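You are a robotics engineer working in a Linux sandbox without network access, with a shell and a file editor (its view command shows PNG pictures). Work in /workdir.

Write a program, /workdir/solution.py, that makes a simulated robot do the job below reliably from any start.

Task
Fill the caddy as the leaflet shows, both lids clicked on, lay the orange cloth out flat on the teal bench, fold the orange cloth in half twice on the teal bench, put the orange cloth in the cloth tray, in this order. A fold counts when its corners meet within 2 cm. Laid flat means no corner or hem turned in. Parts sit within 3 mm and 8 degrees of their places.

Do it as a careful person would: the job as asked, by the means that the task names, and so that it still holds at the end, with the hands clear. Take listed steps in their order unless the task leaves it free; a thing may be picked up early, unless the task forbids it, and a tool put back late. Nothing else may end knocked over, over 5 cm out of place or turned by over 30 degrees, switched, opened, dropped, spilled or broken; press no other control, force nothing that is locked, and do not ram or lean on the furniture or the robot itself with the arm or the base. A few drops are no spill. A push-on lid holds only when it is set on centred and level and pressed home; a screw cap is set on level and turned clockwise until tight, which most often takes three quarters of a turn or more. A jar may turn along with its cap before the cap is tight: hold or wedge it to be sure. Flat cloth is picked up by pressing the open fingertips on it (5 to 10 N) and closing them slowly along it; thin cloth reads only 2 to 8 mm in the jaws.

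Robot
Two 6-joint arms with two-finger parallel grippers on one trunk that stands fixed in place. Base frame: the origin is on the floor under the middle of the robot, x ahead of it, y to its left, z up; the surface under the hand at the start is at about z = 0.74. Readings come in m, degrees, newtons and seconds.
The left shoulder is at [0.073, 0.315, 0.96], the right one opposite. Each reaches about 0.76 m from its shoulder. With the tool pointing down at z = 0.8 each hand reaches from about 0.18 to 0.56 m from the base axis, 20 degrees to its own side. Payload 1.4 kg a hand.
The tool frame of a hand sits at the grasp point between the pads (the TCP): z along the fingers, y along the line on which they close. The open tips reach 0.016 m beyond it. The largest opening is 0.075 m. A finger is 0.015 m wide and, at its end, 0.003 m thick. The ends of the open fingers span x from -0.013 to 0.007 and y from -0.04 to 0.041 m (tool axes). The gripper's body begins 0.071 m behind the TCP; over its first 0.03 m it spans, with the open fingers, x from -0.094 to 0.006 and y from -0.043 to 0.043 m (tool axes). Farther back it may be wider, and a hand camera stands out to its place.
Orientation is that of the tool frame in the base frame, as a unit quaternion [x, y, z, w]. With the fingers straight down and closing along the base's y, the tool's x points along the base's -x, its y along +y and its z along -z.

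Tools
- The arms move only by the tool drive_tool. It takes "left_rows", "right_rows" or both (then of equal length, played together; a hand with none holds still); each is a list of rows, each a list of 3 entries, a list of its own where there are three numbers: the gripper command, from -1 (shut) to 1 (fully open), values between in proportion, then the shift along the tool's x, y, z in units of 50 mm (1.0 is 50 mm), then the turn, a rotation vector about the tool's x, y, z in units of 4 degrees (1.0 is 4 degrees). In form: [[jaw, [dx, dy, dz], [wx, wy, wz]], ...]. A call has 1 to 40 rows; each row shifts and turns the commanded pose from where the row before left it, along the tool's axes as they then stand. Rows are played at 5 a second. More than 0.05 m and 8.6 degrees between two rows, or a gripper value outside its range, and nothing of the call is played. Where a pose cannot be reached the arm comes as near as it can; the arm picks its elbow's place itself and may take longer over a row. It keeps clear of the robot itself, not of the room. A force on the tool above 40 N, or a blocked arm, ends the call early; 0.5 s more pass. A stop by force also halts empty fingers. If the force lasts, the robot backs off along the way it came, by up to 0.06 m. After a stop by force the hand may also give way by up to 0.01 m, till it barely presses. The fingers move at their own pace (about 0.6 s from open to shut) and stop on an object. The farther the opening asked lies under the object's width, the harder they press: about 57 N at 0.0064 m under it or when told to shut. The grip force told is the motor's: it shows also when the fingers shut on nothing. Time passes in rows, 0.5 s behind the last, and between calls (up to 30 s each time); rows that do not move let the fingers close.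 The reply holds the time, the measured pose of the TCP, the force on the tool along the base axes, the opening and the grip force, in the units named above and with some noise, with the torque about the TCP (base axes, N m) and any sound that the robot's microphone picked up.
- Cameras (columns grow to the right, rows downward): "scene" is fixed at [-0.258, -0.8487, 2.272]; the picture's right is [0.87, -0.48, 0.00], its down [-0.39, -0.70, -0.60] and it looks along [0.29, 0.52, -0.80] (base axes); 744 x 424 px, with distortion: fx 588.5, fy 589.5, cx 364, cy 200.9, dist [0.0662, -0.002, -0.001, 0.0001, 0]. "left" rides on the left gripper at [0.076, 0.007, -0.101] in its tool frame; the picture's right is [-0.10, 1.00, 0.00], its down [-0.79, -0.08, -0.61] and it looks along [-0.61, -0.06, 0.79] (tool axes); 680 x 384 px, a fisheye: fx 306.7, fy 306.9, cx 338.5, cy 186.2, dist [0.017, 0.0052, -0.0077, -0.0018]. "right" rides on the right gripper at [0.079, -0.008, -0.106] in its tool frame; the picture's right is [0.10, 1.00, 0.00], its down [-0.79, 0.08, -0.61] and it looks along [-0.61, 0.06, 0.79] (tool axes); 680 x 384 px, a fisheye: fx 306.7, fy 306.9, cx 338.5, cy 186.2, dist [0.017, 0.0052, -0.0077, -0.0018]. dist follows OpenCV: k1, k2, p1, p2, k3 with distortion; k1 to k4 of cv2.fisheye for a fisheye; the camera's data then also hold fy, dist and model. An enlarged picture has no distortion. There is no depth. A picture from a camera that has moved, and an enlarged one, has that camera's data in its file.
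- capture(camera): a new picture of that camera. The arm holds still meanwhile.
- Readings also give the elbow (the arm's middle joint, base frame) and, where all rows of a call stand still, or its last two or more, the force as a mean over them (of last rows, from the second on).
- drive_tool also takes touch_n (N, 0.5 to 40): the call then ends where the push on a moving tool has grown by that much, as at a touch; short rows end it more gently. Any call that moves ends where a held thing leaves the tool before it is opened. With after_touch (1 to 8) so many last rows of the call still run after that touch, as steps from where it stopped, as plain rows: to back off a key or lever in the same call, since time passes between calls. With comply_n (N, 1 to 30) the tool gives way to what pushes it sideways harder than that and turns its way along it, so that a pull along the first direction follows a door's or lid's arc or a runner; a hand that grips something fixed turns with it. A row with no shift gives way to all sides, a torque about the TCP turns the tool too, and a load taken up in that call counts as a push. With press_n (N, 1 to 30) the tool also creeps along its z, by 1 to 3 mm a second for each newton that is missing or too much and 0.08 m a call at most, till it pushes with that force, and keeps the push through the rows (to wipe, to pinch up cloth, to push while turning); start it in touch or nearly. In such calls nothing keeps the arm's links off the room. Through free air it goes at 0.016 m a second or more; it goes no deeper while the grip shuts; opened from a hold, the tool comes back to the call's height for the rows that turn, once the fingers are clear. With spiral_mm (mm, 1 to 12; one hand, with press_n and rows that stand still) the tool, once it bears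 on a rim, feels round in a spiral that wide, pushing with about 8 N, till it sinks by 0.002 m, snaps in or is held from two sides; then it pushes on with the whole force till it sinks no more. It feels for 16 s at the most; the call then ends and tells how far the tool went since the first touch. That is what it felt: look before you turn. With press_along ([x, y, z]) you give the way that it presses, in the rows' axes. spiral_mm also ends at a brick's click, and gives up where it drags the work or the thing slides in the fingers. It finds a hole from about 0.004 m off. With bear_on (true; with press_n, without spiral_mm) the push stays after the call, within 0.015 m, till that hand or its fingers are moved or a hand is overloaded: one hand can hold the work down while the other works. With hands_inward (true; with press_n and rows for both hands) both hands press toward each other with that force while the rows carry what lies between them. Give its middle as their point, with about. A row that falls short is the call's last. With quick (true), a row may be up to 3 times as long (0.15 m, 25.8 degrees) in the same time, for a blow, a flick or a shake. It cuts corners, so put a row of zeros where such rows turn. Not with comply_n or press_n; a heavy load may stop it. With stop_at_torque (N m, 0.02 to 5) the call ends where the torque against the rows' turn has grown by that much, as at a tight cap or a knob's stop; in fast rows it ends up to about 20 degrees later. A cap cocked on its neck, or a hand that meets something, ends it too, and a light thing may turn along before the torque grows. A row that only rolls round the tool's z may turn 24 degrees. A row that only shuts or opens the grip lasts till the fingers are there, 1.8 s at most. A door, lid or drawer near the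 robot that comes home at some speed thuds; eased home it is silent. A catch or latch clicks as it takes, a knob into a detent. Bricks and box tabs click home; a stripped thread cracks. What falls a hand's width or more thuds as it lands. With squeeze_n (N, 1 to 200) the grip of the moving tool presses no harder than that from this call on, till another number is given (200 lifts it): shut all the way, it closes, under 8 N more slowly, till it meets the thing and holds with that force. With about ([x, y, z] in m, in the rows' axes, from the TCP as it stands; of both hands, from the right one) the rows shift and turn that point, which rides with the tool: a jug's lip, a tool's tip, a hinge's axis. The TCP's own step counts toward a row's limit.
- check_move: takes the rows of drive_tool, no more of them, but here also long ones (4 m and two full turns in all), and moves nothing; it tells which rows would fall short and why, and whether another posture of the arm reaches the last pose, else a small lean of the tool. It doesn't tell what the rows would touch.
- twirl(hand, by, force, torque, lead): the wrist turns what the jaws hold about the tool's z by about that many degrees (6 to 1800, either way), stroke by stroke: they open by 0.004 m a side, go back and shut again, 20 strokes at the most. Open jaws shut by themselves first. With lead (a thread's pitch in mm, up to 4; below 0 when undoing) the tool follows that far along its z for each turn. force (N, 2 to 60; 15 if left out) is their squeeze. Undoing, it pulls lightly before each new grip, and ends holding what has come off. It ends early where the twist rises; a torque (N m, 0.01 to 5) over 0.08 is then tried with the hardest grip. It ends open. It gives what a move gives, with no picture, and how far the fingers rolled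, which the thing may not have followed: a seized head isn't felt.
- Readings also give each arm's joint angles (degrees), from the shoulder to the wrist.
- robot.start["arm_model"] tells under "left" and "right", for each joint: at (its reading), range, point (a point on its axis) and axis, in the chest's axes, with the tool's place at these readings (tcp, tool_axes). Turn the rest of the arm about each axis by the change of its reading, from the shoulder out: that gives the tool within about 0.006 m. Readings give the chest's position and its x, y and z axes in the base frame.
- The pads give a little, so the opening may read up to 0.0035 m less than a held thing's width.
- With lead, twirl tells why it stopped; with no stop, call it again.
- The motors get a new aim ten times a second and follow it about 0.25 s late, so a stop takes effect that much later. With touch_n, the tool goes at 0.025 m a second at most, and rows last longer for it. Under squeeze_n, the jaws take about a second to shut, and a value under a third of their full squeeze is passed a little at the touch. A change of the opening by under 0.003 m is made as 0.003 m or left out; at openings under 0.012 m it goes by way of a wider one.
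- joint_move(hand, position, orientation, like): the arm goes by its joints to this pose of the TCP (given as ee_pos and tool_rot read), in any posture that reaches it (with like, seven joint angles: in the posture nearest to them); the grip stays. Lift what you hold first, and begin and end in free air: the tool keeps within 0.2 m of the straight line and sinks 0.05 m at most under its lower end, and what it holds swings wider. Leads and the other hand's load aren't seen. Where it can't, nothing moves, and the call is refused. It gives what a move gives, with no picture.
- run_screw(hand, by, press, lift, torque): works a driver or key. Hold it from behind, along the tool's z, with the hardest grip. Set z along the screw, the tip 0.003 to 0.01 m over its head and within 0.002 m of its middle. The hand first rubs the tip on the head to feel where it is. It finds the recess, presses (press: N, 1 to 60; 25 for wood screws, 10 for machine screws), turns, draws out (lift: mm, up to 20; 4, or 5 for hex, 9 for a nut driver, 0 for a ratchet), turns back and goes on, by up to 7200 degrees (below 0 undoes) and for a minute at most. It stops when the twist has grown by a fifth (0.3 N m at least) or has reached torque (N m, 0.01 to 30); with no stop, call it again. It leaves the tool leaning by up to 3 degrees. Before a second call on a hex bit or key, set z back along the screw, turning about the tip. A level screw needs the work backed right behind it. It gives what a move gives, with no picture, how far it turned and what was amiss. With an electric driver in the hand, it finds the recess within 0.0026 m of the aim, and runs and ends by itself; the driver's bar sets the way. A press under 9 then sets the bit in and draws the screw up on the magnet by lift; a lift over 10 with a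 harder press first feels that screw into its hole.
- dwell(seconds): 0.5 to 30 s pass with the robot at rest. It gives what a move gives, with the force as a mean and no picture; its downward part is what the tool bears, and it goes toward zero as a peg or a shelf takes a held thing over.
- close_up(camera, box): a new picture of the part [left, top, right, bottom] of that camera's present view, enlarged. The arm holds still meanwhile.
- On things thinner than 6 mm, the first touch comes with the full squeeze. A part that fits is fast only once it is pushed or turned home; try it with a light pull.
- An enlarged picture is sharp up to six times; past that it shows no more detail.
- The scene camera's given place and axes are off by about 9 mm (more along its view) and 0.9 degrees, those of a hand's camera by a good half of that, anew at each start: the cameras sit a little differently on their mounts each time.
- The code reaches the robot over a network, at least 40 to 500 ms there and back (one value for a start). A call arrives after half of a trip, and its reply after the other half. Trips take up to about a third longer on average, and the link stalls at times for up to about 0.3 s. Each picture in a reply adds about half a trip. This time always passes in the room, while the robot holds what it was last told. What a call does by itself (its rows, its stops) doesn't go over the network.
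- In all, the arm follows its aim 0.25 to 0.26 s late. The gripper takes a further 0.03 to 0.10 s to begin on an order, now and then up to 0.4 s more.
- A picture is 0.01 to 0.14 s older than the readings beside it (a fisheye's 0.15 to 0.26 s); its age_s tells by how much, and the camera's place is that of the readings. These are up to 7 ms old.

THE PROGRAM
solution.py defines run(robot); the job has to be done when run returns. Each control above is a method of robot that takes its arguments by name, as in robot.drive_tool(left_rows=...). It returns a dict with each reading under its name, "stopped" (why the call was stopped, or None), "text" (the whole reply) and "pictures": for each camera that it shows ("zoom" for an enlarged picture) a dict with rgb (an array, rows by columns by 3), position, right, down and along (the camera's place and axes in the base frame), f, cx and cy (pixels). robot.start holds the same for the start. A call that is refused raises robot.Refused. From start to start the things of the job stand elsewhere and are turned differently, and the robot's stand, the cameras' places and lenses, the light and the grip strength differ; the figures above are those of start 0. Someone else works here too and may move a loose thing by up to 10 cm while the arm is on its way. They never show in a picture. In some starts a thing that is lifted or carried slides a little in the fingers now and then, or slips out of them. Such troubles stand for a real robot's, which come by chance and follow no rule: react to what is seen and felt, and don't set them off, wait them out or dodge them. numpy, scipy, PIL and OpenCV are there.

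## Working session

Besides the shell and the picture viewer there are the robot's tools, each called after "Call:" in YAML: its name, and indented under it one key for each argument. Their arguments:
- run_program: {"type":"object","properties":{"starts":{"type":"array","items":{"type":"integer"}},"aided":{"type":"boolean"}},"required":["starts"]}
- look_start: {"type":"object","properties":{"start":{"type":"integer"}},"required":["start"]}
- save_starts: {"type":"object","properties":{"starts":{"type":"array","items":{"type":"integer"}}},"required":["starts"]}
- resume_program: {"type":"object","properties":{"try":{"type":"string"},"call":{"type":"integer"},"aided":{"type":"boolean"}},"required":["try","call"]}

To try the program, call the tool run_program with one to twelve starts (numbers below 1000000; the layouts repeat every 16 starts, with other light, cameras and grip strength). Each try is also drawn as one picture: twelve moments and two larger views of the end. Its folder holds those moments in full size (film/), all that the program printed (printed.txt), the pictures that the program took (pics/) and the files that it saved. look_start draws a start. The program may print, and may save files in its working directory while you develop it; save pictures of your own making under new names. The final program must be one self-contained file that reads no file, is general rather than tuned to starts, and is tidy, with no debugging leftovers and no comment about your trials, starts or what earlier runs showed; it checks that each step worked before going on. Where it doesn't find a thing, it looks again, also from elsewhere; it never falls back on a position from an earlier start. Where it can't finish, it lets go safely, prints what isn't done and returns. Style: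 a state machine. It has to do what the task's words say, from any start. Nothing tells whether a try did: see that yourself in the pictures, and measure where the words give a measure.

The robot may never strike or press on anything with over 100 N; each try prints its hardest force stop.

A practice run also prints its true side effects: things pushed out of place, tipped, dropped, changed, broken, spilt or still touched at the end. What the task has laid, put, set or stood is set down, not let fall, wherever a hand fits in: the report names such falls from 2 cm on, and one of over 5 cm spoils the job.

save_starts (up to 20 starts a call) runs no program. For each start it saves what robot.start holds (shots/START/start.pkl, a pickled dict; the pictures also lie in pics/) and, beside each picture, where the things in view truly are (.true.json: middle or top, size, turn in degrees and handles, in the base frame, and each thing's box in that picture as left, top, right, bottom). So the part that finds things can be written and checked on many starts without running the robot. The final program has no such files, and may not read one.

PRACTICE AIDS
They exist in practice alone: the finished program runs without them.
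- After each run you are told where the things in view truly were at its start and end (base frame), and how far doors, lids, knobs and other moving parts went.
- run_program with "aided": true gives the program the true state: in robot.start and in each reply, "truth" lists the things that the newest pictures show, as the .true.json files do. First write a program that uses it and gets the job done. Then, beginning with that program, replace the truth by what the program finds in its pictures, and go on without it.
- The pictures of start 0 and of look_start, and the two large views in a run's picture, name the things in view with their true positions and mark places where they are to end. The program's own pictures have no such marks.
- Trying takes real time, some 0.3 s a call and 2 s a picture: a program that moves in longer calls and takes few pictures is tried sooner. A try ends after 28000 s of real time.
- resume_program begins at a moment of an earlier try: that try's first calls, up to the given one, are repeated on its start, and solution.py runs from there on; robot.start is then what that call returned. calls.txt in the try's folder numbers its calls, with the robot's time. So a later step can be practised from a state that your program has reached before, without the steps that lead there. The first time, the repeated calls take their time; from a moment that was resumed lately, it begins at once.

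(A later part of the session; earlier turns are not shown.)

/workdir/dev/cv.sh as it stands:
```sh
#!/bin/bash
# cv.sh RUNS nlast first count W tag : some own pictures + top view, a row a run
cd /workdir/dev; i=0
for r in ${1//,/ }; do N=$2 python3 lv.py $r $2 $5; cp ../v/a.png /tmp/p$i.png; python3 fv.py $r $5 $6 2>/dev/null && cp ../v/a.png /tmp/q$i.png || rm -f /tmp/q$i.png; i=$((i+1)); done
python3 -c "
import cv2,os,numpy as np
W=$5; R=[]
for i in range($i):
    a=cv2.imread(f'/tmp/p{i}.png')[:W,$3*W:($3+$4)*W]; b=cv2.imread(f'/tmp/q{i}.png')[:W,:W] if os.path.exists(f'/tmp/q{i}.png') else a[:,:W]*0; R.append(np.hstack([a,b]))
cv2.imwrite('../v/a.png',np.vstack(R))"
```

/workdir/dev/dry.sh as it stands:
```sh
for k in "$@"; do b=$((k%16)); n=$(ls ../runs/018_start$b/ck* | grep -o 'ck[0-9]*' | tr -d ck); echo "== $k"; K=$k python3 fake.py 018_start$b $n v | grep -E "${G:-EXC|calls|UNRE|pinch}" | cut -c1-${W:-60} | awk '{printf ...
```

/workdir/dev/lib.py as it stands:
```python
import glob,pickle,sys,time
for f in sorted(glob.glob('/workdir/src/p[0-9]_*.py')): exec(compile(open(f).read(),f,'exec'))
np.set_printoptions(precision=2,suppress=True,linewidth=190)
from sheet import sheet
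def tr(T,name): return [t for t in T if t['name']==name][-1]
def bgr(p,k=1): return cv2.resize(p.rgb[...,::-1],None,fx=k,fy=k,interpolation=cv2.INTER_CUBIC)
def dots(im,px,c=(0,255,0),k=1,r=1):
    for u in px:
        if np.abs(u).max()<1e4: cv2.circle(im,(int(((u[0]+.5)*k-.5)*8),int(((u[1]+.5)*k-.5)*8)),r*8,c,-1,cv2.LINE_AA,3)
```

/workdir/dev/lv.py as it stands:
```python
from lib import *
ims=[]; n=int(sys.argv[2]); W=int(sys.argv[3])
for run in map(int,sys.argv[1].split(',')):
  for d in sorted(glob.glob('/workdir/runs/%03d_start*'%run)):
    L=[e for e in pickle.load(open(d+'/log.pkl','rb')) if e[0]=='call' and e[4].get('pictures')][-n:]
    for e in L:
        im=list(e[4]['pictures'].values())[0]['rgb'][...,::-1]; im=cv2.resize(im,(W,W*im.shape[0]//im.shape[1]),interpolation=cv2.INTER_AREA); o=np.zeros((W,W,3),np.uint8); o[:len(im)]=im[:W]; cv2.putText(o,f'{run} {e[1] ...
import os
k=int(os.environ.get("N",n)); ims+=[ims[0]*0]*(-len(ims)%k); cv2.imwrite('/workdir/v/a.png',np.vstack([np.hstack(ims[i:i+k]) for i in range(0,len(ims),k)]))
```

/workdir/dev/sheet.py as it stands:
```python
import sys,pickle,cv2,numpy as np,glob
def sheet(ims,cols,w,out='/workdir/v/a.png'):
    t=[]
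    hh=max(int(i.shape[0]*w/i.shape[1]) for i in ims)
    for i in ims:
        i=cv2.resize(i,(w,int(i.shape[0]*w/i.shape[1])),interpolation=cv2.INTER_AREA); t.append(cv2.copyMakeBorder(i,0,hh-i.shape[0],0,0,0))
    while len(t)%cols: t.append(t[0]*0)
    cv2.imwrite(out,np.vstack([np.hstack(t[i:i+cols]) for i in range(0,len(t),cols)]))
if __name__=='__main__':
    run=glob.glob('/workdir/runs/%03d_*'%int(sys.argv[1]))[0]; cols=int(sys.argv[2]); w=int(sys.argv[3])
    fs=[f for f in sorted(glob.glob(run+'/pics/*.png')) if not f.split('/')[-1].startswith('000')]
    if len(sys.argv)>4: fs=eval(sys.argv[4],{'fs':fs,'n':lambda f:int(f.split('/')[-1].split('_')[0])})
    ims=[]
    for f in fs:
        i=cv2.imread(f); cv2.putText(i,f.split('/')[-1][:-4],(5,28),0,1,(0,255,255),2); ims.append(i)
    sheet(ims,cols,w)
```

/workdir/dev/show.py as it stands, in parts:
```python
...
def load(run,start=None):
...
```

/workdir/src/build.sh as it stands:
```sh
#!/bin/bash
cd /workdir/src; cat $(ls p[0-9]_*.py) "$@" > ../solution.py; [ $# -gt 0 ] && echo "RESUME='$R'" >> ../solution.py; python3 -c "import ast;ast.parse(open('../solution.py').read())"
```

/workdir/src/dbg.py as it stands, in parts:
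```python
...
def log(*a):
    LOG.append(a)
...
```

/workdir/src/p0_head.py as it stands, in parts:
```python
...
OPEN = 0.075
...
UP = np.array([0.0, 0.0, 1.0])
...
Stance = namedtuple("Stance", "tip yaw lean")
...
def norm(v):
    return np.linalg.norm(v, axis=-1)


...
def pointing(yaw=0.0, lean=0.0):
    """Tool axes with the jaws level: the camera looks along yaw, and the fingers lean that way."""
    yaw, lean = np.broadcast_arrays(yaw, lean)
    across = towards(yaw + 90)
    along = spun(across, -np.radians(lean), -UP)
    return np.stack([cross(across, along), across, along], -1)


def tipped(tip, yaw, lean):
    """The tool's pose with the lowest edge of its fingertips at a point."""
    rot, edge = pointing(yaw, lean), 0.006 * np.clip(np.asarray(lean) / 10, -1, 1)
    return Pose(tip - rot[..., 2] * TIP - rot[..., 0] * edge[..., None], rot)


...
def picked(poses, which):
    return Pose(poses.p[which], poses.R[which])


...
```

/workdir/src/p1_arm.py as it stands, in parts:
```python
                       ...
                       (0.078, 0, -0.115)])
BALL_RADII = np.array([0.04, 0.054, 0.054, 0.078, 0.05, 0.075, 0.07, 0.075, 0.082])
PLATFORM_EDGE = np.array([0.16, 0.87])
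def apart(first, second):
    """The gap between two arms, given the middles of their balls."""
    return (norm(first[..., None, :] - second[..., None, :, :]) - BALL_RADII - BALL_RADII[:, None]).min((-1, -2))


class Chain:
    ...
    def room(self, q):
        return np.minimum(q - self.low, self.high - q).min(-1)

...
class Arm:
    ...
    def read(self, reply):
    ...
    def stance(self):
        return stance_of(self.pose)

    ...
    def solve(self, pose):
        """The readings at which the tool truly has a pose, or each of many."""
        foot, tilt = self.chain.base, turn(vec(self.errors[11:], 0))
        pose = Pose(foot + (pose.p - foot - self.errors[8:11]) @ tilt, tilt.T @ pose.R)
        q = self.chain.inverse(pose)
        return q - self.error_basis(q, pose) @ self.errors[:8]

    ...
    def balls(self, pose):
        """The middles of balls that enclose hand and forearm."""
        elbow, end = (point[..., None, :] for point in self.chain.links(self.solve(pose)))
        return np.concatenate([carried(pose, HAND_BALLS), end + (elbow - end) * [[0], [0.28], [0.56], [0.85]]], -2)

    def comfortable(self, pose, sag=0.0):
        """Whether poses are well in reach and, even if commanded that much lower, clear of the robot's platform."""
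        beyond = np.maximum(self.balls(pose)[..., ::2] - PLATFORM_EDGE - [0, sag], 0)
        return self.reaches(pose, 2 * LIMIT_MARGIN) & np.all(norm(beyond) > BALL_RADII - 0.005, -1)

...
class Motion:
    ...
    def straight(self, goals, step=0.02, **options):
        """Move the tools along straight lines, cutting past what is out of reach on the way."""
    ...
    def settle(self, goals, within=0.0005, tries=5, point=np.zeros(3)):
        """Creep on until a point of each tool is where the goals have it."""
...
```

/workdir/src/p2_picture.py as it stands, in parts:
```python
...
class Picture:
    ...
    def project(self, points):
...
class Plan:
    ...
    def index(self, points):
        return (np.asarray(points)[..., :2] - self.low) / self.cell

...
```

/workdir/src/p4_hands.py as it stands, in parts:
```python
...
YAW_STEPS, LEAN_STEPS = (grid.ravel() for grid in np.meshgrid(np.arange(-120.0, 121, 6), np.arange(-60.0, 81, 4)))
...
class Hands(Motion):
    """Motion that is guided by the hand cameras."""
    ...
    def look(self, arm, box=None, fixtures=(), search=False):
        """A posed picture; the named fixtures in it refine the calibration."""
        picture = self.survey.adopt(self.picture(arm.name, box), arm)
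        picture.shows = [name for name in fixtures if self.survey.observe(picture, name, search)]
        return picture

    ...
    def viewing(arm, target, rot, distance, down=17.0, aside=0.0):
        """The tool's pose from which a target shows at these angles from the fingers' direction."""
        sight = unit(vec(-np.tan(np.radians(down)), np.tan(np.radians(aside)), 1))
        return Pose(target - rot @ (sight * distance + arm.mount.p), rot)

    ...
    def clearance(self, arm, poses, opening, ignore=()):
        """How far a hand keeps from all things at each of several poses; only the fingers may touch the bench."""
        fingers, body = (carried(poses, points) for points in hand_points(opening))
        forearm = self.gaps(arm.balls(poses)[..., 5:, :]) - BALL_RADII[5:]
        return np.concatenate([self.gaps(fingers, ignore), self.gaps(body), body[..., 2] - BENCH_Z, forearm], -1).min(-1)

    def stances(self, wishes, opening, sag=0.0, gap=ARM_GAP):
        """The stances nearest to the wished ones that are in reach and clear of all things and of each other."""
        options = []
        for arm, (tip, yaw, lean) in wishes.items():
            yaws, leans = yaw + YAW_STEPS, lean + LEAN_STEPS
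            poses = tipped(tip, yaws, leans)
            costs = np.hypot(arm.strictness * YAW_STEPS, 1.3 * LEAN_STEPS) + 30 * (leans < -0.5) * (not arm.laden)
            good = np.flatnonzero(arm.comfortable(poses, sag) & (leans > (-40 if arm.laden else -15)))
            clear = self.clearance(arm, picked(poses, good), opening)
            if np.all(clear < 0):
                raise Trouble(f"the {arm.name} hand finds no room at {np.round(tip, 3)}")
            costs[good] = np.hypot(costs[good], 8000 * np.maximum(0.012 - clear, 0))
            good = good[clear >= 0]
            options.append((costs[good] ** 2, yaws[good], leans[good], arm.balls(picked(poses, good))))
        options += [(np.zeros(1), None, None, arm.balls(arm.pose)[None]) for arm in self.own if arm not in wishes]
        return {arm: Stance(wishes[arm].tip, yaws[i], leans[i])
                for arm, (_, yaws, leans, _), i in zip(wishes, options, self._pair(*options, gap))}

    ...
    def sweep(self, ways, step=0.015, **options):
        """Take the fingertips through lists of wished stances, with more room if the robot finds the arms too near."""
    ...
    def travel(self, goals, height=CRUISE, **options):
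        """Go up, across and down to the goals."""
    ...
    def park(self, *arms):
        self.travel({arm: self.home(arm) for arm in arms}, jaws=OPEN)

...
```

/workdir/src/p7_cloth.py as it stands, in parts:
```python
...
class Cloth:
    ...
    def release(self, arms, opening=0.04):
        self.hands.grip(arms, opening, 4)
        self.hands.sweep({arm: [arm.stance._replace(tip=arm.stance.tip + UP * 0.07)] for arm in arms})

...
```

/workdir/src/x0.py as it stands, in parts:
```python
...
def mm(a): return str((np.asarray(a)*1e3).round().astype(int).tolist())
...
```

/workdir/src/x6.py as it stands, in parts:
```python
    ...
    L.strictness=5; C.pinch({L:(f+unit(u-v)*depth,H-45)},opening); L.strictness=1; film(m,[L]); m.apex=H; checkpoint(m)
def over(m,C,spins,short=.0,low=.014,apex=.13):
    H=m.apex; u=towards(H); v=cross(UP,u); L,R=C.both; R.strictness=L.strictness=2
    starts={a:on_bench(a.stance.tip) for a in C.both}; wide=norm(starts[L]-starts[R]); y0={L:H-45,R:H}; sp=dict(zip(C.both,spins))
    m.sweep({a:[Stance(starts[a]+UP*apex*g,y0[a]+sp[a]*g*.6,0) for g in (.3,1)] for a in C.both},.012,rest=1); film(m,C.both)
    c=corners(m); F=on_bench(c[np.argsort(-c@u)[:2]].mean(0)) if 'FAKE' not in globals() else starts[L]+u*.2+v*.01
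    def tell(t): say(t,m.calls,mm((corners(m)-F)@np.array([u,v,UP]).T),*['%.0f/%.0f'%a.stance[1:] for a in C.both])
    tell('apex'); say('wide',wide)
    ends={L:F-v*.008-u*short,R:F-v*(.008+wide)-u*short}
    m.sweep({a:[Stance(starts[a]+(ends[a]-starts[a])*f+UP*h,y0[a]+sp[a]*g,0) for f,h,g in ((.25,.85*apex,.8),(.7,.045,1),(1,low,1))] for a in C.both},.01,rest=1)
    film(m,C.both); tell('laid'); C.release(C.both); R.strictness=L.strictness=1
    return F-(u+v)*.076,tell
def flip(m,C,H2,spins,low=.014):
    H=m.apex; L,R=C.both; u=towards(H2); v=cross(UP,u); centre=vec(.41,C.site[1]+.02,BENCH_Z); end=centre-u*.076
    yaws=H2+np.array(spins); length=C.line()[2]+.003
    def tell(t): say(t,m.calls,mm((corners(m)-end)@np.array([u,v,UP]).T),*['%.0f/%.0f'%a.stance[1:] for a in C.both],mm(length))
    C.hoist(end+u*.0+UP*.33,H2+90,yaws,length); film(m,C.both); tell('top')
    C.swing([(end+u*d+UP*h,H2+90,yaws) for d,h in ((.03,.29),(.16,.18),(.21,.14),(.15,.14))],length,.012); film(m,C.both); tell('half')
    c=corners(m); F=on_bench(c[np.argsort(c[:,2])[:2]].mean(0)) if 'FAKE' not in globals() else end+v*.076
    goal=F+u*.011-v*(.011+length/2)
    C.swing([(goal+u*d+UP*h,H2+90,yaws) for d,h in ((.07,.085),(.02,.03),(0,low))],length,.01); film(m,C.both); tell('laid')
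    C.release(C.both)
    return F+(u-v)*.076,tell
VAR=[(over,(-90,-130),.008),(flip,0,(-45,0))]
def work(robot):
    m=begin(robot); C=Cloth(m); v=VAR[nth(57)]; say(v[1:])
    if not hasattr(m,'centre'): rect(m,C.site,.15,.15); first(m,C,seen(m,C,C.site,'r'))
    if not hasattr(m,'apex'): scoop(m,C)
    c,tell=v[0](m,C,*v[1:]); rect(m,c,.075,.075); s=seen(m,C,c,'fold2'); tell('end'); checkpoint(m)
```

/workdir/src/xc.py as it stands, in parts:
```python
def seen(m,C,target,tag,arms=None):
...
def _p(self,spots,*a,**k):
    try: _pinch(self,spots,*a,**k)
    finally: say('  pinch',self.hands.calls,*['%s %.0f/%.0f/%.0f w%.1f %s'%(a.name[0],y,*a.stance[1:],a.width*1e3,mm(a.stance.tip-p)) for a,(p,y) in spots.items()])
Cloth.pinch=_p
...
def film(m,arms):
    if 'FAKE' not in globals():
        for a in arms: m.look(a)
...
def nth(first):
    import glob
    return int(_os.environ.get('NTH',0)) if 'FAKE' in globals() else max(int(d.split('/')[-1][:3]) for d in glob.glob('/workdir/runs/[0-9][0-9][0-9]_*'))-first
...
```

```bash
cd /workdir/src; python3 - <<'EOF'
s=open('p4_hands.py').read()
s=s.replace("options.append((costs[good] ** 2, yaws","options.append((costs[good] ** 2 * (0.05 if arm.laden else 1), yaws")
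open('p4_hands.py','w').write(s)
EOF
R=024_start20/ck86 ./build.sh dbg.py x0.py xc.py x6.py; cd ../dev; for n in 0 1; do NTH=$n G="EXC|UNR|calls|pinch |drop|apex|^top|half|laid" W=220 bash dry.sh 4 | sed 's/\[\[[^A-Za-z]*\]\] \([-0-9]*\/\)/\1/g'; done
```

```text
== 4
calls 39 t 110 |   pinch 43 l 90/84/2 w2.0 [-9, 9, -13] r 90/90/0 w2.0 [-8, 0, -10] |   drop 45 l -14/48 w2.0 [622, -72, 752] |   pinch 56 l -17/-29/21 w2.0 [-9, 15, -18] | apex 58 -71/20 -50/-24 | laid 59 -107/12 -96/-32 |   drop 59 l -107/12 w2.0 [470, 22, 754] r -96/-32 w2.0 [541, -112, 754] | 
== 4
calls 39 t 106 |   pinch 43 l 90/84/2 w2.0 [-9, 9, -13] r 90/90/0 w2.0 [-8, 0, -10] |   drop 45 l -14/48 w2.0 [622, -72, 752] |   pinch 56 l -17/-29/21 w2.0 [-9, 15, -18] | top 58 -69/32 6/24 158 | half 59 -63/20 -12/8 158 | laid 60 -51/16 -12/-8 158 |   drop 60 l -51/16 w2.0 [345, 39, 754] r -12/-8 w2.0 [345, -119, 754] | 
```

```bash
cd /workdir/src; python3 - <<'EOF'
s=open('p4_hands.py').read()
s=s.replace("clear = self.clearance(arm, picked(poses, good), opening)","clear = self.clearance(arm, picked(poses, good), arm.width if arm.laden else opening)")
open('p4_hands.py','w').write(s)
s=open('xc.py').read()
s=s.replace("for a,(p,y) in spots.items()])","for a,(p,y) in spots.items()],*['held %.0f/%.0f %s'%(*a.stance[1:],mm(a.stance.tip)) for a in self.both if a.laden and a not in spots])")
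open('xc.py','w').write(s)
EOF
R=024_start20/ck86 ./build.sh dbg.py x0.py xc.py x6.py; cd ../dev; for n in 0 ; do NTH=$n G="EXC|UNR|calls|pinch |drop|apex|^top|half|laid" W=220 bash dry.sh 4 | sed 's/\[\[[^A-Za-z]*\]\] \([-0-9]*\/\)/\1/g'; done; cat fake.py
```

```text
== 4
calls 39 t 110 |   pinch 43 l 90/84/2 w2.0 [-9, 9, -13] r 90/90/0 w2.0 [-8, 0, -10] |   drop 45 l -14/48 w2.0 [622, -72, 752] |   pinch 56 l -17/-35/21 w2.0 [-10, 15, -18] held 94/40 [371, -205, 752] | apex 58 -71/20 -50/-24 | laid 59 -107/12 -96/-32 |   drop 59 l -107/12 w2.0 [469, 22, 754] r -96/-32 w2.0 [541, -112, 754] | 
"""kinematic dry run: python3 fake.py RUN_START CALL"""
import sys,pickle,os,numpy as np,copy
from scipy.spatial.transform import Rotation as Ro
G={'__name__':'sol','FAKE':int(os.environ.get('K',0))}; exec(compile(open('/workdir/solution.py').read(),'solution.py','exec'),G)
class Fake:
    class Refused(Exception): pass
    def __init__(s,run,call):
        LOG=pickle.load(open(f'/workdir/runs/{run}/log.pkl','rb')); C=[e for e in LOG if e[0]=='call' and e[1]<=call]
        st=pickle.load(open('/workdir/shots/%d/start.pkl'%(int(run.split('start')[1])%16),'rb'))
        s.start={**st,**[e[4] for e in C if 'left_ee_pos' in e[4]][-1]}; s.start['pictures']=st['pictures']; s.t=0; s.n=0
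        s.arms={n:G['Arm'](n,st) for n in ('left','right')}
        for a in s.arms.values(): a.read(s.start); a.told=a.chain.forward(a.q)
        s.truth=[t for e in C for t in e[4].get('truth',[])]
    def reply(s,**k):
        s.n+=1; r={'time_s':s.t,'stopped':None,'text':'','pictures':{},'truth':s.truth}
        for n,a in s.arms.items():
            p=a.chain.forward(a.q); q=np.zeros(7); q[G['JOINTS']]=np.degrees(a.q)
            r.update({n+'_ee_pos':p.p,n+'_tool_rot':Ro.from_matrix(p.R).as_quat(),n+'_joint angles':q,n+'_width':max(a.jaw,.002),n+'_finger_force':0,n+'_force':np.zeros(3),n+'_torque':np.zeros(3)})
        r.update(k); return r
    def drive_tool(s,**k):
        for n,a in s.arms.items():
            rows=k.get(n+'_rows') or []
            for j,d,w in rows:
                a.told=G['Pose'](a.told.p+a.told.R@np.array(d)*.05,a.told.R@G['turn'](np.radians(w)*4)); a.jaw=(j+1)/2*.075
                q=a.chain.inverse(a.told)
                if a.chain.room(q)<-.01: print('UNREACHABLE',s.n,n,a.told.p)
                else: a.q=a.q+np.sign(q-a.q)*np.maximum(np.abs(q-a.q)-a.drag[1],0)
            if rows: dt=len(rows)*.2
        s.t+=dt+.8; return s.reply()
    def joint_move(s,hand,position,orientation,like=None):
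        a=s.arms[hand]; a.told=G['Pose'](np.array(position),Ro.from_quat(orientation).as_matrix()); return s.reply()
    def dwell(s,seconds): s.t+=seconds; return s.reply()
    def pic(s,camera):
        d=dict(s.start['pictures'][camera])
        if camera in s.arms:
            a=s.arms[camera]; t=a.chain.forward(a.q); R=t.R@a.mount.R
            d.update(position=t.p+t.R@a.mount.p,right=R[:,0],down=R[:,1],along=R[:,2])
        return d
    def capture(s,camera): return s.reply(pictures={camera:s.pic(camera)})
    def close_up(s,camera,box): return s.reply(pictures={'zoom':s.pic(camera)})
os.makedirs('/tmp/fake',exist_ok=True); os.chdir('/tmp/fake')
r=Fake(sys.argv[1],int(sys.argv[2])); G['run'](r); print('calls',r.n,'t %.0f'%r.t)
if len(sys.argv)>3: print(open('say.txt').read())
```

```bash
cd /workdir/src; cat > /tmp/dbg_x.py <<'EOF'
_st=Hands.stances
def _s2(self,wishes,opening,*a,**k):
    r=_st(self,wishes,opening,*a,**k)
    if a and len(wishes)==2 and self.right.laden and not self.left.laden:
        L=self.left; w=wishes[L]; print({x.name:(mm(s.tip),s.yaw,s.lean) for x,s in r.items()})
        for lean in (0,8,16):
            p=tipped(w.tip,np.array([w.yaw]),np.array([lean])); print(lean,L.comfortable(p,.03),L.comfortable(p),np.degrees(L.chain.room(L.solve(p))),self.clearance(L,p,opening),apart(L.balls(p),self.right.balls(tipped(*r[self.right]))))
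    return r
Hands.stances=_s2
EOF
R=024_start20/ck86 ./build.sh dbg.py x0.py xc.py x6.py /tmp/dbg_x.py; cd ../dev; n=$(ls ../runs/018_start4/ck* | grep -o 'ck[0-9]*' | tr -d ck); K=4 python3 fake.py 018_start4 $n
```

```text
{'left': ('[310, -85, 741]', np.float64(-17.0), np.float64(12.0)), 'right': ('[371, -205, 752]', np.float64(100.05576618968945), np.float64(52.130492100345364))}
0 [ True] [ True] [32.02769922] [0.06886992] [0.01615414]
8 [ True] [ True] [43.4919249] [0.07662474] [0.01865991]
16 [ True] [ True] [54.73930703] [0.07995712] [0.02394807]
calls 39 t 110
```

```bash
cd /workdir/src; sed -i 's/BALL_RADII = np.array(\[0.04,/BALL_RADII = np.array([0.025,/' p1_arm.py; python3 - <<'EOF'
s=open('p4_hands.py').read()
s=s.replace("options.append((costs[good] ** 2 * (0.05 if arm.laden else 1), yaws","options.append((costs[good] ** 2, yaws")
s=s.replace("costs = np.hypot(arm.strictness * YAW_STEPS, 1.3 * LEAN_STEPS) + 30 * (leans < -0.5) * (not arm.laden)",
"costs = np.hypot(arm.strictness * YAW_STEPS, 1.3 * LEAN_STEPS)\n            costs = 0.3 * costs if arm.laden else costs + 30 * (leans < -0.5)")
open('p4_hands.py','w').write(s)
EOF
R=024_start20/ck86 ./build.sh dbg.py x0.py xc.py x6.py; cd ../dev; for n in 0 1; do NTH=$n G="EXC|UNR|calls|pinch |drop|apex|^top|half|laid" W=220 bash dry.sh 4 | sed 's/\[\[[^A-Za-z]*\]\] \([-0-9]*\/\)/\1/g'; done
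```

```text
== 4
calls 39 t 110 |   pinch 43 l 90/84/2 w2.0 [-9, 9, -13] r 90/90/0 w2.0 [-8, 0, -10] |   drop 45 l -14/48 w2.0 [622, -72, 752] |   pinch 56 l -17/-35/21 w2.0 [-10, 15, -18] held 94/40 [371, -205, 752] | apex 58 -71/20 -50/-24 | laid 59 -107/12 -96/-32 |   drop 59 l -107/12 w2.0 [469, 22, 754] r -96/-32 w2.0 [541, -112, 754] | 
== 4
calls 39 t 106 |   pinch 43 l 90/84/2 w2.0 [-9, 9, -13] r 90/90/0 w2.0 [-8, 0, -10] |   drop 45 l -14/48 w2.0 [622, -72, 752] |   pinch 56 l -17/-35/21 w2.0 [-10, 15, -18] held 94/40 [371, -205, 752] | top 58 -63/32 6/24 158 | half 59 -51/20 -18/8 158 | laid 60 -51/16 -12/-8 158 |   drop 60 l -51/16 w2.0 [345, 39, 754] r -12/-8 w2.0 [345, -120, 754] | 
```

```bash
cd /workdir/src; cat > /tmp/dbg_x.py <<'EOF'
_st=Hands.stances
def _s2(self,wishes,opening,*a,**k):
    r=_st(self,wishes,opening,*a,**k)
    if a and len(wishes)==2 and self.right.laden and not self.left.laden:
        L=self.left; w=wishes[L]; print({x.name:(mm(s.tip),s.yaw,s.lean) for x,s in r.items()})
        for y,l in ((r[self.right].yaw,r[self.right].lean),(94,40),(118,44),(-62,-40),(28,0)):
            A,B=L.balls(tipped(w.tip,w.yaw,0)),self.right.balls(tipped(r[self.right].tip,y,l)); g=norm(A[:,None]-B)-BALL_RADII-BALL_RADII[:,None]; i=np.unravel_index(g.argmin(),g.shape); print(y,l,g.min(),i,mm(A[i[0]]),mm(B[i[1]]),self.right.comfortable(tipped(r[self.right].tip,y,l)),self.clearance(self.right,tipped(r[self.right].tip,np.array([y]),np.array([l])),.002))
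    return r
Hands.stances=_s2
EOF
R=024_start20/ck86 ./build.sh dbg.py x0.py xc.py x6.py /tmp/dbg_x.py; cd ../dev; n=$(ls ../runs/018_start4/ck* | grep -o 'ck[0-9]*' | tr -d ck); K=4 python3 fake.py 018_start4 $n
```

```text
{'left': ('[310, -85, 741]', np.float64(-17.0), np.float64(16.0)), 'right': ('[371, -205, 752]', np.float64(94.05576618968945), np.float64(52.130492100345364))}
94.05576618968945 52.130492100345364 0.013126353818325907 (np.int64(2), np.int64(1)) [342, -131, 836] [339, -251, 850] True [0.00797483]
94 40 -0.006919493733233473 (np.int64(2), np.int64(1)) [342, -131, 836] [337, -230, 857] True [0.01193029]
118 44 0.005230841364047251 (np.int64(2), np.int64(2)) [342, -131, 836] [416, -215, 855] False [0.00911397]
-62 -40 0.00015161498688548436 (np.int64(3), np.int64(4)) [352, -98, 922] [380, -222, 906] True [-0.00284465]
28 0 -0.05163033696876723 (np.int64(3), np.int64(3)) [352, -98, 922] [410, -184, 933] True [0.01912979]
calls 39 t 110
```

```bash
cd /workdir/src; R=024_start20/ck86 ./build.sh dbg.py x0.py xc.py x6.py; echo ok
```

```text
ok
```

Call:
resume_program:
  try: "024_start20"
  call: 86
  aided: true

```text
start 20: the program ran to its end; ended at 321 s after 48 calls; force stops 0; side effects: none; picture: runs/057_start20/film.png
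truly, at the start (base frame, m): blue pump dispenser middle [0.353, 0.221, 0.777], turned -99.0 degrees; white swab tube middle [0.337, 0.405, 0.779], turned -62.0 degrees; yellow cleaner dropper middle [0.336, 0.497, 0.785], turned -129.0 degrees; red dust blower middle [0.235, 0.38, 0.79], turned -4.0 degrees; steel dispenser lid middle [0.251, 0.295, 0.747], turned -146.0 degrees; green tube lid middle [0.488, 0.452, 0.747], turned 153.0 degrees; orange cloth middle [0.409, -0.073, 0.757], its own corners [[0.433, -0.067, 0.741], [0.447, -0.13, 0.74], [0.293, -0.056, 0.741], [0.367, 0.072, 0.742]], 31% lying open; teal bench top [0.49, 0.05, 0.74], turned -90.0 degrees; cloth tray top [0.385, -0.35, 0.744], turned -90.0 degrees; cleaning caddy middle [0.485, 0.31, 0.753], turned -90.0 degrees; leaflet middle [0.649, 0.372, 0.873], turned -93.0 degrees; cloth tray middle [0.385, -0.35, 0.752], turned -90.0 degrees
truly, at the end (base frame, m): blue pump dispenser middle [0.353, 0.221, 0.777], turned -99.0 degrees; white swab tube middle [0.337, 0.405, 0.779], turned -62.0 degrees; yellow cleaner dropper middle [0.336, 0.497, 0.785], turned -129.0 degrees; red dust blower middle [0.235, 0.38, 0.79], turned -4.0 degrees; steel dispenser lid middle [0.251, 0.295, 0.747], turned -146.0 degrees; green tube lid middle [0.488, 0.452, 0.747], turned 153.0 degrees; orange cloth middle [0.501, -0.087, 0.744], its own corners [[0.515, 0.009, 0.741], [0.513, 0.006, 0.741], [0.525, 0.007, 0.756], [0.546, 0.019, 0.748]], 27% lying open; teal bench top [0.49, 0.05, 0.74], turned -90.0 degrees; cloth tray top [0.385, -0.35, 0.744], turned -90.0 degrees; cloth tray middle [0.385, -0.35, 0.752], turned -90.0 degrees; cleaning caddy middle [0.485, 0.31, 0.753], turned -90.0 degrees
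```

```bash
cd /workdir; cat runs/057_start20/say.txt | cut -c1-250; cd dev; N=5 python3 lv.py 57 10 300
```

```text
((-90, -130), 0.008)
r 92 open 0.9600 top 0.7550 A0.98 len [295, 302, 310, 307] span [215, 217, 210, 210] miss [4, 9, 3, 8] gaps [295]
  pinch 100 l 89/83/0 w1.8 [-1, -1, 1] r 89/89/0 w1.8 [-2, 1, -2]
  drop 102 l -14/47 w1.8 [616, -68, 749]
fold1 107 [[310, 118, -8], [306, 120, -7], [-5, 130, -8], [-3, 140, -9]]
checkpoint 107  t=0
  pinch 116 l -17/-29/31 w2.5 [-4, -1, 0] held 100/40 [378, -205, 754]
checkpoint 117  t=0
apex 121 [[0, 0, 6], [0, 0, 5], [-217, 7, 128], [-216, 13, 130]] -70/28 -49/-25
wide 0.1267
laid 124 [[3, 3, 1], [1, 1, 1], [-3, -14, 18], [2, -9, 20]] -101/29 -102/-34
  drop 124 l -101/29 w2.4 [517, -13, 758] r -102/-34 w1.9 [567, -116, 760]
fold2 134 open 0.2700 top 0.7640 A0.27 len [162, 150, 152, 180] span [114, 111, 101, 111] miss [136, 204, 137, 6] gaps [33, 36]
end 134 [[3, 3, 1], [0, 1, 1], [11, -4, 16], [35, -3, 8]] -55/14 55/9
checkpoint 134  t=0
```

```bash
cd /workdir/dev; cp ../v/a.png /tmp/own.png; N=1 python3 fv.py 57 470 fold; python3 -c "
import cv2,numpy as np
a=cv2.imread('/tmp/own.png'); a=np.vstack([a[:170],a[300:470]]); b=cv2.imread('../v/a.png'); b=cv2.resize(b,(340,340)); cv2.imwrite('../v/a.png',np.hstack([a,b]))"
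```

```text
(no output)
```

View /workdir/v/a.png

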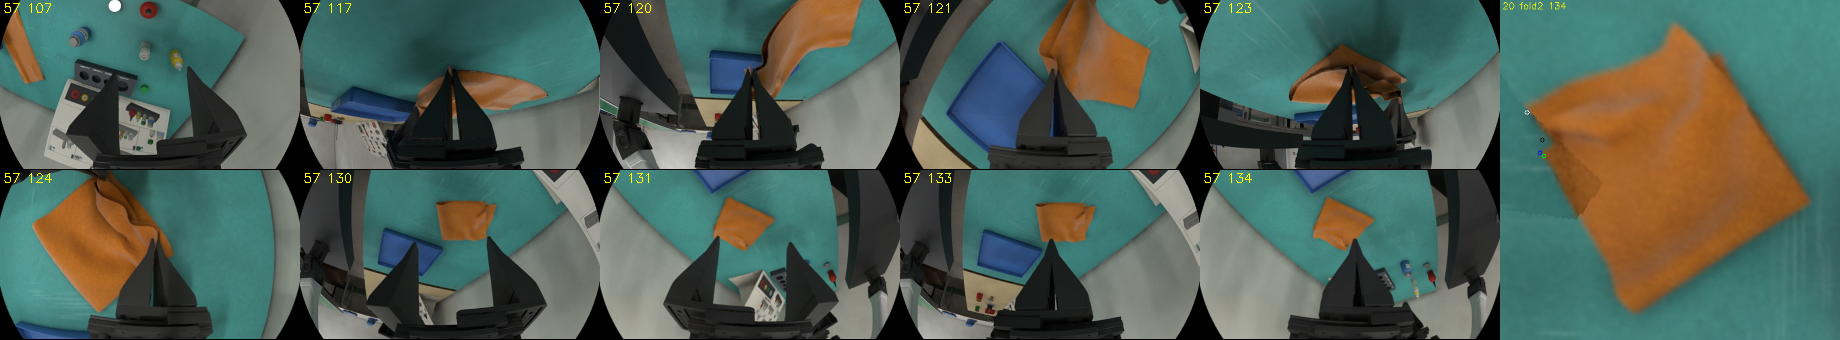

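```bash
cd /workdir/src; python3 - <<'EOF'
s=open('x6.py').read()
s=s.replace("film(m,C.both); tell('laid'); C.release(C.both); R.strictness=L.strictness=1","tell('laid'); C.release(C.both,ro); R.strictness=L.strictness=1; peek(m,F,H)")
s=s.replace("def over(m,C,spins,short=.0,low=.014,apex=.13):","def peek(m,F,H):\n    L=m.left; m.park(m.right); m.travel({L:m.viewing(L,F,pointing(H-100,20),.2,10)},.85,rest=1,jaws=OPEN); p=m.look(L); c=p.project(F); m.look(L,[*(c-70),*(c+70)]) if 'FAKE' not in globals() else 0\ndef over(m,C,spins,short=.0,low=.014,ro=.04,apex=.13):")
s=s.replace("VAR=[(over,(-90,-130),.008),(flip,0,(-45,0))]","VAR=[(over,(-90,-130),.028),(over,(-50,-130),.028,.01,.06),(over,(-90,-130),.028,.03,.06),(flip,0,(-45,0))]").replace("nth(57)","nth(58)")
open('x6.py','w').write(s)
EOF
R=057_start20/ck117 ./build.sh dbg.py x0.py xc.py x6.py; cd ../dev; for n in 0 1 2; do NTH=$n G="EXC|UNR|calls" W=220 bash dry.sh 4 ; done
```

```text
== 4
calls 43 t 111 | 
== 4
calls 43 t 112 | 
== 4
calls 43 t 111 | 
```

Call:
resume_program:
  try: "057_start20"
  call: 117
  aided: true

```text
start 20: the program ran to its end; ended at 316 s after 13 calls; force stops 0; side effects: none; picture: runs/058_start20/film.png
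truly, at the start (base frame, m): blue pump dispenser middle [0.353, 0.221, 0.777], turned -99.0 degrees; white swab tube middle [0.337, 0.405, 0.779], turned -62.0 degrees; yellow cleaner dropper middle [0.336, 0.497, 0.785], turned -129.0 degrees; red dust blower middle [0.235, 0.38, 0.79], turned -4.0 degrees; steel dispenser lid middle [0.251, 0.295, 0.747], turned -146.0 degrees; green tube lid middle [0.488, 0.452, 0.747], turned 153.0 degrees; orange cloth middle [0.409, -0.073, 0.757], its own corners [[0.433, -0.067, 0.741], [0.447, -0.13, 0.74], [0.293, -0.056, 0.741], [0.367, 0.072, 0.742]], 31% lying open; teal bench top [0.49, 0.05, 0.74], turned -90.0 degrees; cloth tray top [0.385, -0.35, 0.744], turned -90.0 degrees; cleaning caddy middle [0.485, 0.31, 0.753], turned -90.0 degrees; leaflet middle [0.649, 0.372, 0.873], turned -93.0 degrees; cloth tray middle [0.385, -0.35, 0.752], turned -90.0 degrees
truly, at the end (base frame, m): blue pump dispenser middle [0.353, 0.221, 0.777], turned -99.0 degrees; white swab tube middle [0.337, 0.405, 0.779], turned -62.0 degrees; yellow cleaner dropper middle [0.336, 0.497, 0.785], turned -129.0 degrees; red dust blower middle [0.235, 0.38, 0.79], turned -4.0 degrees; steel dispenser lid middle [0.251, 0.295, 0.747], turned -146.0 degrees; green tube lid middle [0.488, 0.452, 0.747], turned 153.0 degrees; orange cloth middle [0.492, -0.093, 0.745], its own corners [[0.512, 0.007, 0.741], [0.514, 0.007, 0.741], [0.508, -0.006, 0.763], [0.538, 0.002, 0.754]], 26% lying open; teal bench top [0.49, 0.05, 0.74], turned -90.0 degrees; cloth tray top [0.385, -0.35, 0.744], turned -90.0 degrees; cloth tray middle [0.385, -0.35, 0.752], turned -90.0 degrees; cleaning caddy middle [0.485, 0.31, 0.753], turned -90.0 degrees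; leaflet middle [0.649, 0.372, 0.873], turned -93.0 degrees
EXC Trouble('close_up was refused: -29 is not a number from 0 to 384')
```

Call:
resume_program:
  try: "057_start20"
  call: 117
  aided: true

```text
start 20: the program ran to its end; ended at 325 s after 13 calls; force stops 0; side effects: none; picture: runs/059_start20/film.png
truly, at the start (base frame, m): blue pump dispenser middle [0.353, 0.221, 0.777], turned -99.0 degrees; white swab tube middle [0.337, 0.405, 0.779], turned -62.0 degrees; yellow cleaner dropper middle [0.336, 0.497, 0.785], turned -129.0 degrees; red dust blower middle [0.235, 0.38, 0.79], turned -4.0 degrees; steel dispenser lid middle [0.251, 0.295, 0.747], turned -146.0 degrees; green tube lid middle [0.488, 0.452, 0.747], turned 153.0 degrees; orange cloth middle [0.409, -0.073, 0.757], its own corners [[0.433, -0.067, 0.741], [0.447, -0.13, 0.74], [0.293, -0.056, 0.741], [0.367, 0.072, 0.742]], 31% lying open; teal bench top [0.49, 0.05, 0.74], turned -90.0 degrees; cloth tray top [0.385, -0.35, 0.744], turned -90.0 degrees; cleaning caddy middle [0.485, 0.31, 0.753], turned -90.0 degrees; leaflet middle [0.649, 0.372, 0.873], turned -93.0 degrees; cloth tray middle [0.385, -0.35, 0.752], turned -90.0 degrees
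truly, at the end (base frame, m): blue pump dispenser middle [0.353, 0.221, 0.777], turned -99.0 degrees; white swab tube middle [0.337, 0.405, 0.779], turned -62.0 degrees; yellow cleaner dropper middle [0.336, 0.497, 0.785], turned -129.0 degrees; red dust blower middle [0.235, 0.38, 0.79], turned -4.0 degrees; steel dispenser lid middle [0.251, 0.295, 0.747], turned -146.0 degrees; green tube lid middle [0.488, 0.452, 0.747], turned 153.0 degrees; orange cloth middle [0.495, -0.091, 0.746], its own corners [[0.521, 0.009, 0.743], [0.52, 0.009, 0.742], [0.491, -0.016, 0.753], [0.487, -0.022, 0.757]], 24% lying open; teal bench top [0.49, 0.05, 0.74], turned -90.0 degrees; cloth tray top [0.385, -0.35, 0.744], turned -90.0 degrees; cloth tray middle [0.385, -0.35, 0.752], turned -90.0 degrees; cleaning caddy middle [0.485, 0.31, 0.753], turned -90.0 degrees; leaflet middle [0.649, 0.372, 0.873], turned -93.0 degrees
EXC Trouble('close_up was refused: -29 is not a number from 0 to 384')
```

Call:
resume_program:
  try: "057_start20"
  call: 117
  aided: true

```text
start 20: the program ran to its end; ended at 315 s after 13 calls; force stops 0; side effects: none; picture: runs/060_start20/film.png
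truly, at the start (base frame, m): blue pump dispenser middle [0.353, 0.221, 0.777], turned -99.0 degrees; white swab tube middle [0.337, 0.405, 0.779], turned -62.0 degrees; yellow cleaner dropper middle [0.336, 0.497, 0.785], turned -129.0 degrees; red dust blower middle [0.235, 0.38, 0.79], turned -4.0 degrees; steel dispenser lid middle [0.251, 0.295, 0.747], turned -146.0 degrees; green tube lid middle [0.488, 0.452, 0.747], turned 153.0 degrees; orange cloth middle [0.409, -0.073, 0.757], its own corners [[0.433, -0.067, 0.741], [0.447, -0.13, 0.74], [0.293, -0.056, 0.741], [0.367, 0.072, 0.742]], 31% lying open; teal bench top [0.49, 0.05, 0.74], turned -90.0 degrees; cloth tray top [0.385, -0.35, 0.744], turned -90.0 degrees; cleaning caddy middle [0.485, 0.31, 0.753], turned -90.0 degrees; leaflet middle [0.649, 0.372, 0.873], turned -93.0 degrees; cloth tray middle [0.385, -0.35, 0.752], turned -90.0 degrees
truly, at the end (base frame, m): blue pump dispenser middle [0.353, 0.221, 0.777], turned -99.0 degrees; white swab tube middle [0.337, 0.405, 0.779], turned -62.0 degrees; yellow cleaner dropper middle [0.336, 0.497, 0.785], turned -129.0 degrees; red dust blower middle [0.235, 0.38, 0.79], turned -4.0 degrees; steel dispenser lid middle [0.251, 0.295, 0.747], turned -146.0 degrees; green tube lid middle [0.488, 0.452, 0.747], turned 153.0 degrees; orange cloth middle [0.49, -0.09, 0.746], its own corners [[0.512, 0.006, 0.741], [0.514, 0.006, 0.741], [0.497, -0.002, 0.752], [0.495, -0.009, 0.772]], 24% lying open; teal bench top [0.49, 0.05, 0.74], turned -90.0 degrees; cloth tray top [0.385, -0.35, 0.744], turned -90.0 degrees; cloth tray middle [0.385, -0.35, 0.752], turned -90.0 degrees; cleaning caddy middle [0.485, 0.31, 0.753], turned -90.0 degrees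; leaflet middle [0.649, 0.372, 0.873], turned -93.0 degrees
EXC Trouble('close_up was refused: -29 is not a number from 0 to 384')
```

```bash
cd /workdir; cat runs/05[89]_start20/say.txt runs/060_start20/say.txt | grep -v "checkp\|wide\|apex" | cut -c1-150; cd dev; bash cv.sh 58,59,60 6 1 1 330 fold2; python3 -c "
import cv2,numpy as np
a=cv2.imread('../v/a.png'); cv2.imwrite('../v/a.png',np.hstack(np.split(a,3)))"
```

```text
((-90, -130), 0.028)
laid 122 [[-1, 0, 6], [0, 0, 5], [-22, -16, 19], [-18, -11, 20]] -101/29 -102/-33
  drop 122 l -101/29 w2.4 [500, -23, 758] r -102/-33 w1.9 [549, -125, 760]
EXC Trouble('close_up was refused: -29 is not a number from 0 to 384') [('work', 1466), ('over', 1448), ('peek', 1438), ('_looked', 1328), ('look', 91
((-50, -130), 0.028, 0.01, 0.06)
laid 122 [[0, 0, 5], [0, 0, 4], [-26, -13, 16], [-25, -8, 17]] -67/30 -101/-25
  drop 122 l -67/30 w2.5 [506, -21, 755] r -101/-25 w1.9 [557, -123, 756]
EXC Trouble('close_up was refused: -29 is not a number from 0 to 384') [('work', 1466), ('over', 1448), ('peek', 1438), ('_looked', 1328), ('look', 91
((-90, -130), 0.028, 0.03, 0.06)
laid 122 [[-1, 0, 5], [0, 0, 5], [-25, -12, 35], [-21, -8, 37]] -107/25 -101/-37
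  drop 122 l -107/25 w2.4 [495, -21, 774] r -101/-37 w1.9 [547, -124, 775]
EXC Trouble('close_up was refused: -29 is not a number from 0 to 384') [('work', 1466), ('over', 1448), ('peek', 1438), ('_looked', 1328), ('look', 91
```

```bash
cd /workdir/dev; python3 - <<'EOF'
from lib import *
ims=[]
for r in (58,59,60):
    L=[e for e in pickle.load(open(f'../runs/0{r}_start20/log.pkl','rb')) if e[0]=='call' and e[4].get('pictures')]
    im=list(L[-1][4]['pictures'].values())[0]['rgb'][...,::-1]; ims.append(cv2.resize(im[:200,180:500],None,fx=1.6,fy=1.6,interpolation=cv2.INTER_CUBIC))
cv2.imwrite('../v/a.png',np.hstack(ims))
EOF
```

```text
(no output)
```

View /workdir/v/a.png

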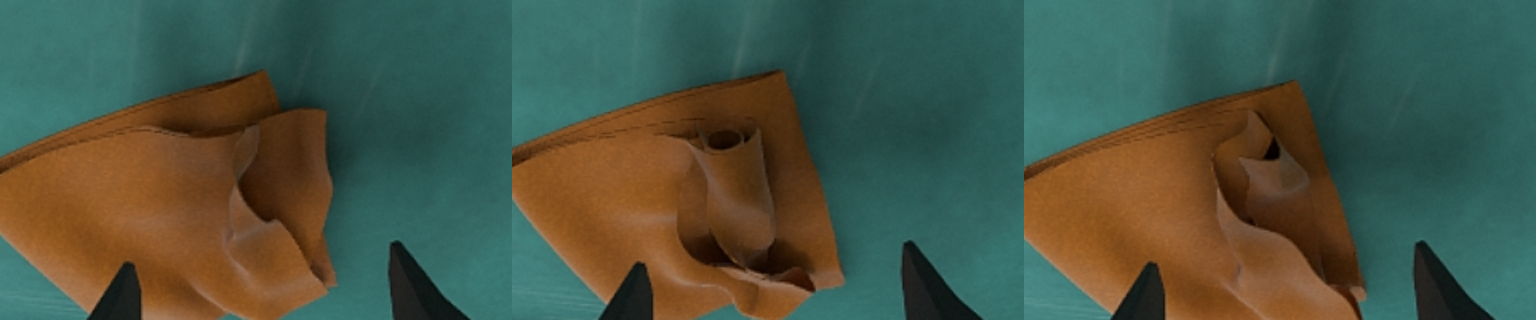

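```bash
cd /workdir/src; python3 - <<'EOF'
s=open('x6.py').read()
s=s.replace("p=m.look(L); c=p.project(F); m.look(L,[*(c-70),*(c+70)]) if 'FAKE' not in globals() else 0","p=m.look(L)")
s=s.replace("    C.release(C.both)\n    return F+(u-v)","    C.release(C.both); peek(m,F,H2+50)\n    return F+(u-v)")
open('x6.py','w').write(s)
EOF
R=057_start20/ck117 ./build.sh dbg.py x0.py xc.py x6.py; cd ../dev; for n in 3; do NTH=$n G="EXC|UNR|calls" W=220 bash dry.sh 4 ; done
```

```text
== 4
calls 44 t 112 | 
```

Call:
resume_program:
  try: "057_start20"
  call: 117
  aided: true

```text
start 20: the program ran to its end; ended at 325 s after 24 calls; force stops 0; side effects: none; picture: runs/061_start20/film.png
truly, at the start (base frame, m): blue pump dispenser middle [0.353, 0.221, 0.777], turned -99.0 degrees; white swab tube middle [0.337, 0.405, 0.779], turned -62.0 degrees; yellow cleaner dropper middle [0.336, 0.497, 0.785], turned -129.0 degrees; red dust blower middle [0.235, 0.38, 0.79], turned -4.0 degrees; steel dispenser lid middle [0.251, 0.295, 0.747], turned -146.0 degrees; green tube lid middle [0.488, 0.452, 0.747], turned 153.0 degrees; orange cloth middle [0.409, -0.073, 0.757], its own corners [[0.433, -0.067, 0.741], [0.447, -0.13, 0.74], [0.293, -0.056, 0.741], [0.367, 0.072, 0.742]], 31% lying open; teal bench top [0.49, 0.05, 0.74], turned -90.0 degrees; cloth tray top [0.385, -0.35, 0.744], turned -90.0 degrees; cleaning caddy middle [0.485, 0.31, 0.753], turned -90.0 degrees; leaflet middle [0.649, 0.372, 0.873], turned -93.0 degrees; cloth tray middle [0.385, -0.35, 0.752], turned -90.0 degrees
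truly, at the end (base frame, m): blue pump dispenser middle [0.353, 0.221, 0.777], turned -99.0 degrees; white swab tube middle [0.337, 0.405, 0.779], turned -62.0 degrees; yellow cleaner dropper middle [0.336, 0.497, 0.785], turned -129.0 degrees; red dust blower middle [0.235, 0.38, 0.79], turned -4.0 degrees; steel dispenser lid middle [0.251, 0.295, 0.747], turned -146.0 degrees; orange cloth middle [0.458, -0.064, 0.753], its own corners [[0.404, 0.003, 0.741], [0.386, -0.005, 0.741], [0.395, -0.011, 0.743], [0.392, -0.004, 0.745]], 21% lying open; teal bench top [0.49, 0.05, 0.74], turned -90.0 degrees; cloth tray top [0.385, -0.35, 0.744], turned -90.0 degrees; cloth tray middle [0.385, -0.35, 0.752], turned -90.0 degrees; cleaning caddy middle [0.485, 0.31, 0.753], turned -90.0 degrees
```

```bash
cd /workdir; cat runs/061_start20/say.txt | grep -v "checkp\|wide\|apex" | cut -c1-150; cd dev; N=4 python3 lv.py 61 11 400;  python3 -c "
import cv2,numpy as np
a=cv2.imread('../v/a.png'); cv2.imwrite('../v/a.png',np.vstack([a[:226],a[400:626]]))"
```

```text
(0, (-45, 0))
top 121 [[13, 36, 62], [15, 22, 59], [-2, 68, 328], [-4, 74, 328]] -75/44 7/23 130
half 124 [[70, 28, 1], [52, 20, 1], [150, 68, 135], [147, 73, 137]] -64/33 -12/7 130
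laid 127 [[70, 28, 1], [52, 20, 1], [69, 15, 10], [66, 20, 11]] -63/29 -6/-8 130
  drop 127 l -63/29 w2.5 [406, -16, 751] r -6/-8 w1.9 [407, -142, 751]
fold2 141 open 0.2100 top 0.7770 A0.20 len [183, 178, 90, 151] span [94, 119, 70, 94] miss [2, 142, 152, 134] gaps [17, 20]
end 141 [[70, 28, 1], [52, 20, 1], [61, 14, 3], [58, 21, 5]] -55/10 55/10 130
```

View /workdir/v/a.png

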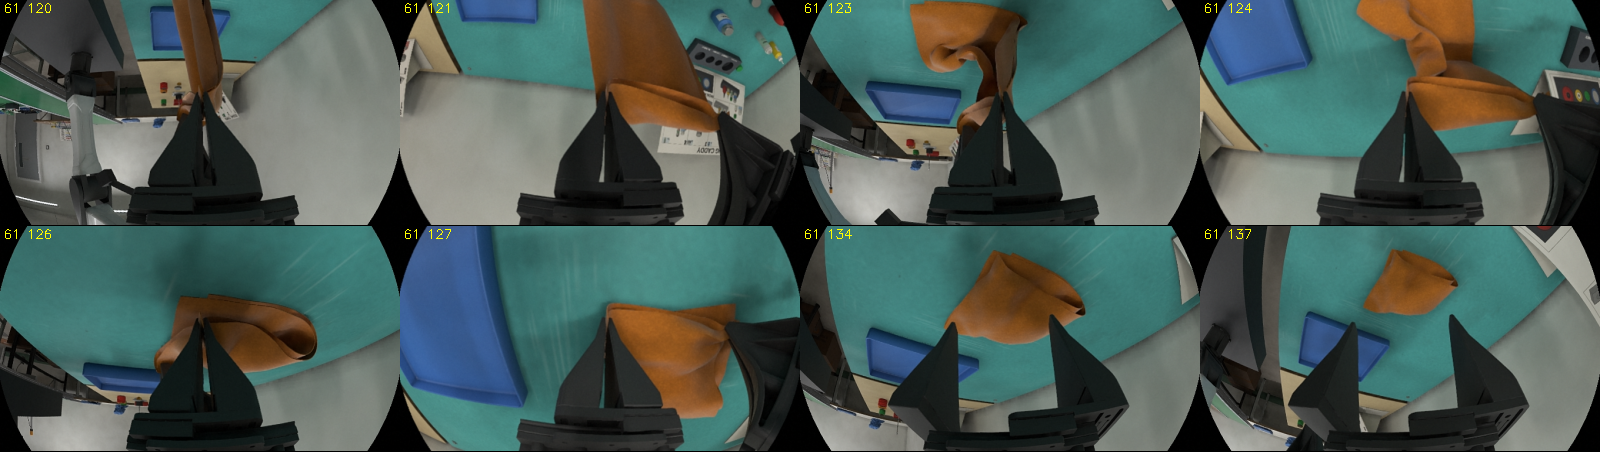

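```bash
cd /workdir/src; cp x6.py x8.py; python3 - <<'EOF'
s=open('x6.py').read()
s=s[:s.index('def flip')]+s[s.index('VAR='):]
s=s.replace("def over(m,C,spins,short=.0,low=.014,ro=.04,apex=.13):","def over(m,C,spins,short=(.04,.026),low=.014,ro=.04,wipes=(),apex=.13):")
s=s.replace("ends={L:F-v*.008-u*short,R:F-v*(.008+wide)-u*short}","ends={L:F-v*.002-u*short[0],R:F-v*(.002+wide)-u*short[1]}")
s=s.replace("R.strictness=L.strictness=1; peek(m,F,H)","""R.strictness=L.strictness=1; peek(m,F,H); tell('free')
    for inside,z in wipes:
        a=m.stances({L:Stance(F-v*inside-u*.06+UP*z,H-90,0)},0.)[L]; over_=tipped(*a._replace(tip=a.tip+UP*.03)); m.travel({L:over_},.8,jaws=0.); m.straight({L:tipped(*a)},.008,rest=1); m.settle({L:tipped(*a)},.001,2)
        m.sweep({L:[a._replace(tip=a.tip+u*.075),a._replace(tip=a.tip+u*.085+UP*.03)]},.008); peek(m,F,H); tell('wiped')""")
s=s.replace("VAR=[(over,(-90,-130),.028),(over,(-50,-130),.028,.01,.06),(over,(-90,-130),.028,.03,.06),(flip,0,(-45,0))]","VAR=[(over,(-90,-130),(.04,.026),.014,.04,[(.014,.009)]),(over,(-135,-130),(.04,.026),.014,.04,[(.014,.009)])]").replace("nth(58)","nth(62)")
s=s.replace("s=seen(m,C,c,'fold2'); tell('end'); ","")
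open('x6.py','w').write(s)
EOF
R=057_start20/ck117 ./build.sh dbg.py x0.py xc.py x6.py; cd ../dev; for n in 0 1; do NTH=$n G="EXC|UNR|calls|drop" W=120 bash dry.sh 4 ; done
```

```text
== 4
calls 47 t 127 |   drop 45 l -14/48 w2.0 [622, -72, 752] |   drop 60 l -125/-16 w2.0 [438, 12, 754] r -96/-12 w2.0 [522, -115, 754] | 
== 4
calls 46 t 124 |   drop 45 l -14/48 w2.0 [622, -72, 752] |   drop 60 l -152/-0 w2.0 [438, 12, 754] r -96/-12 w2.0 [522, -115, 754] | 
```

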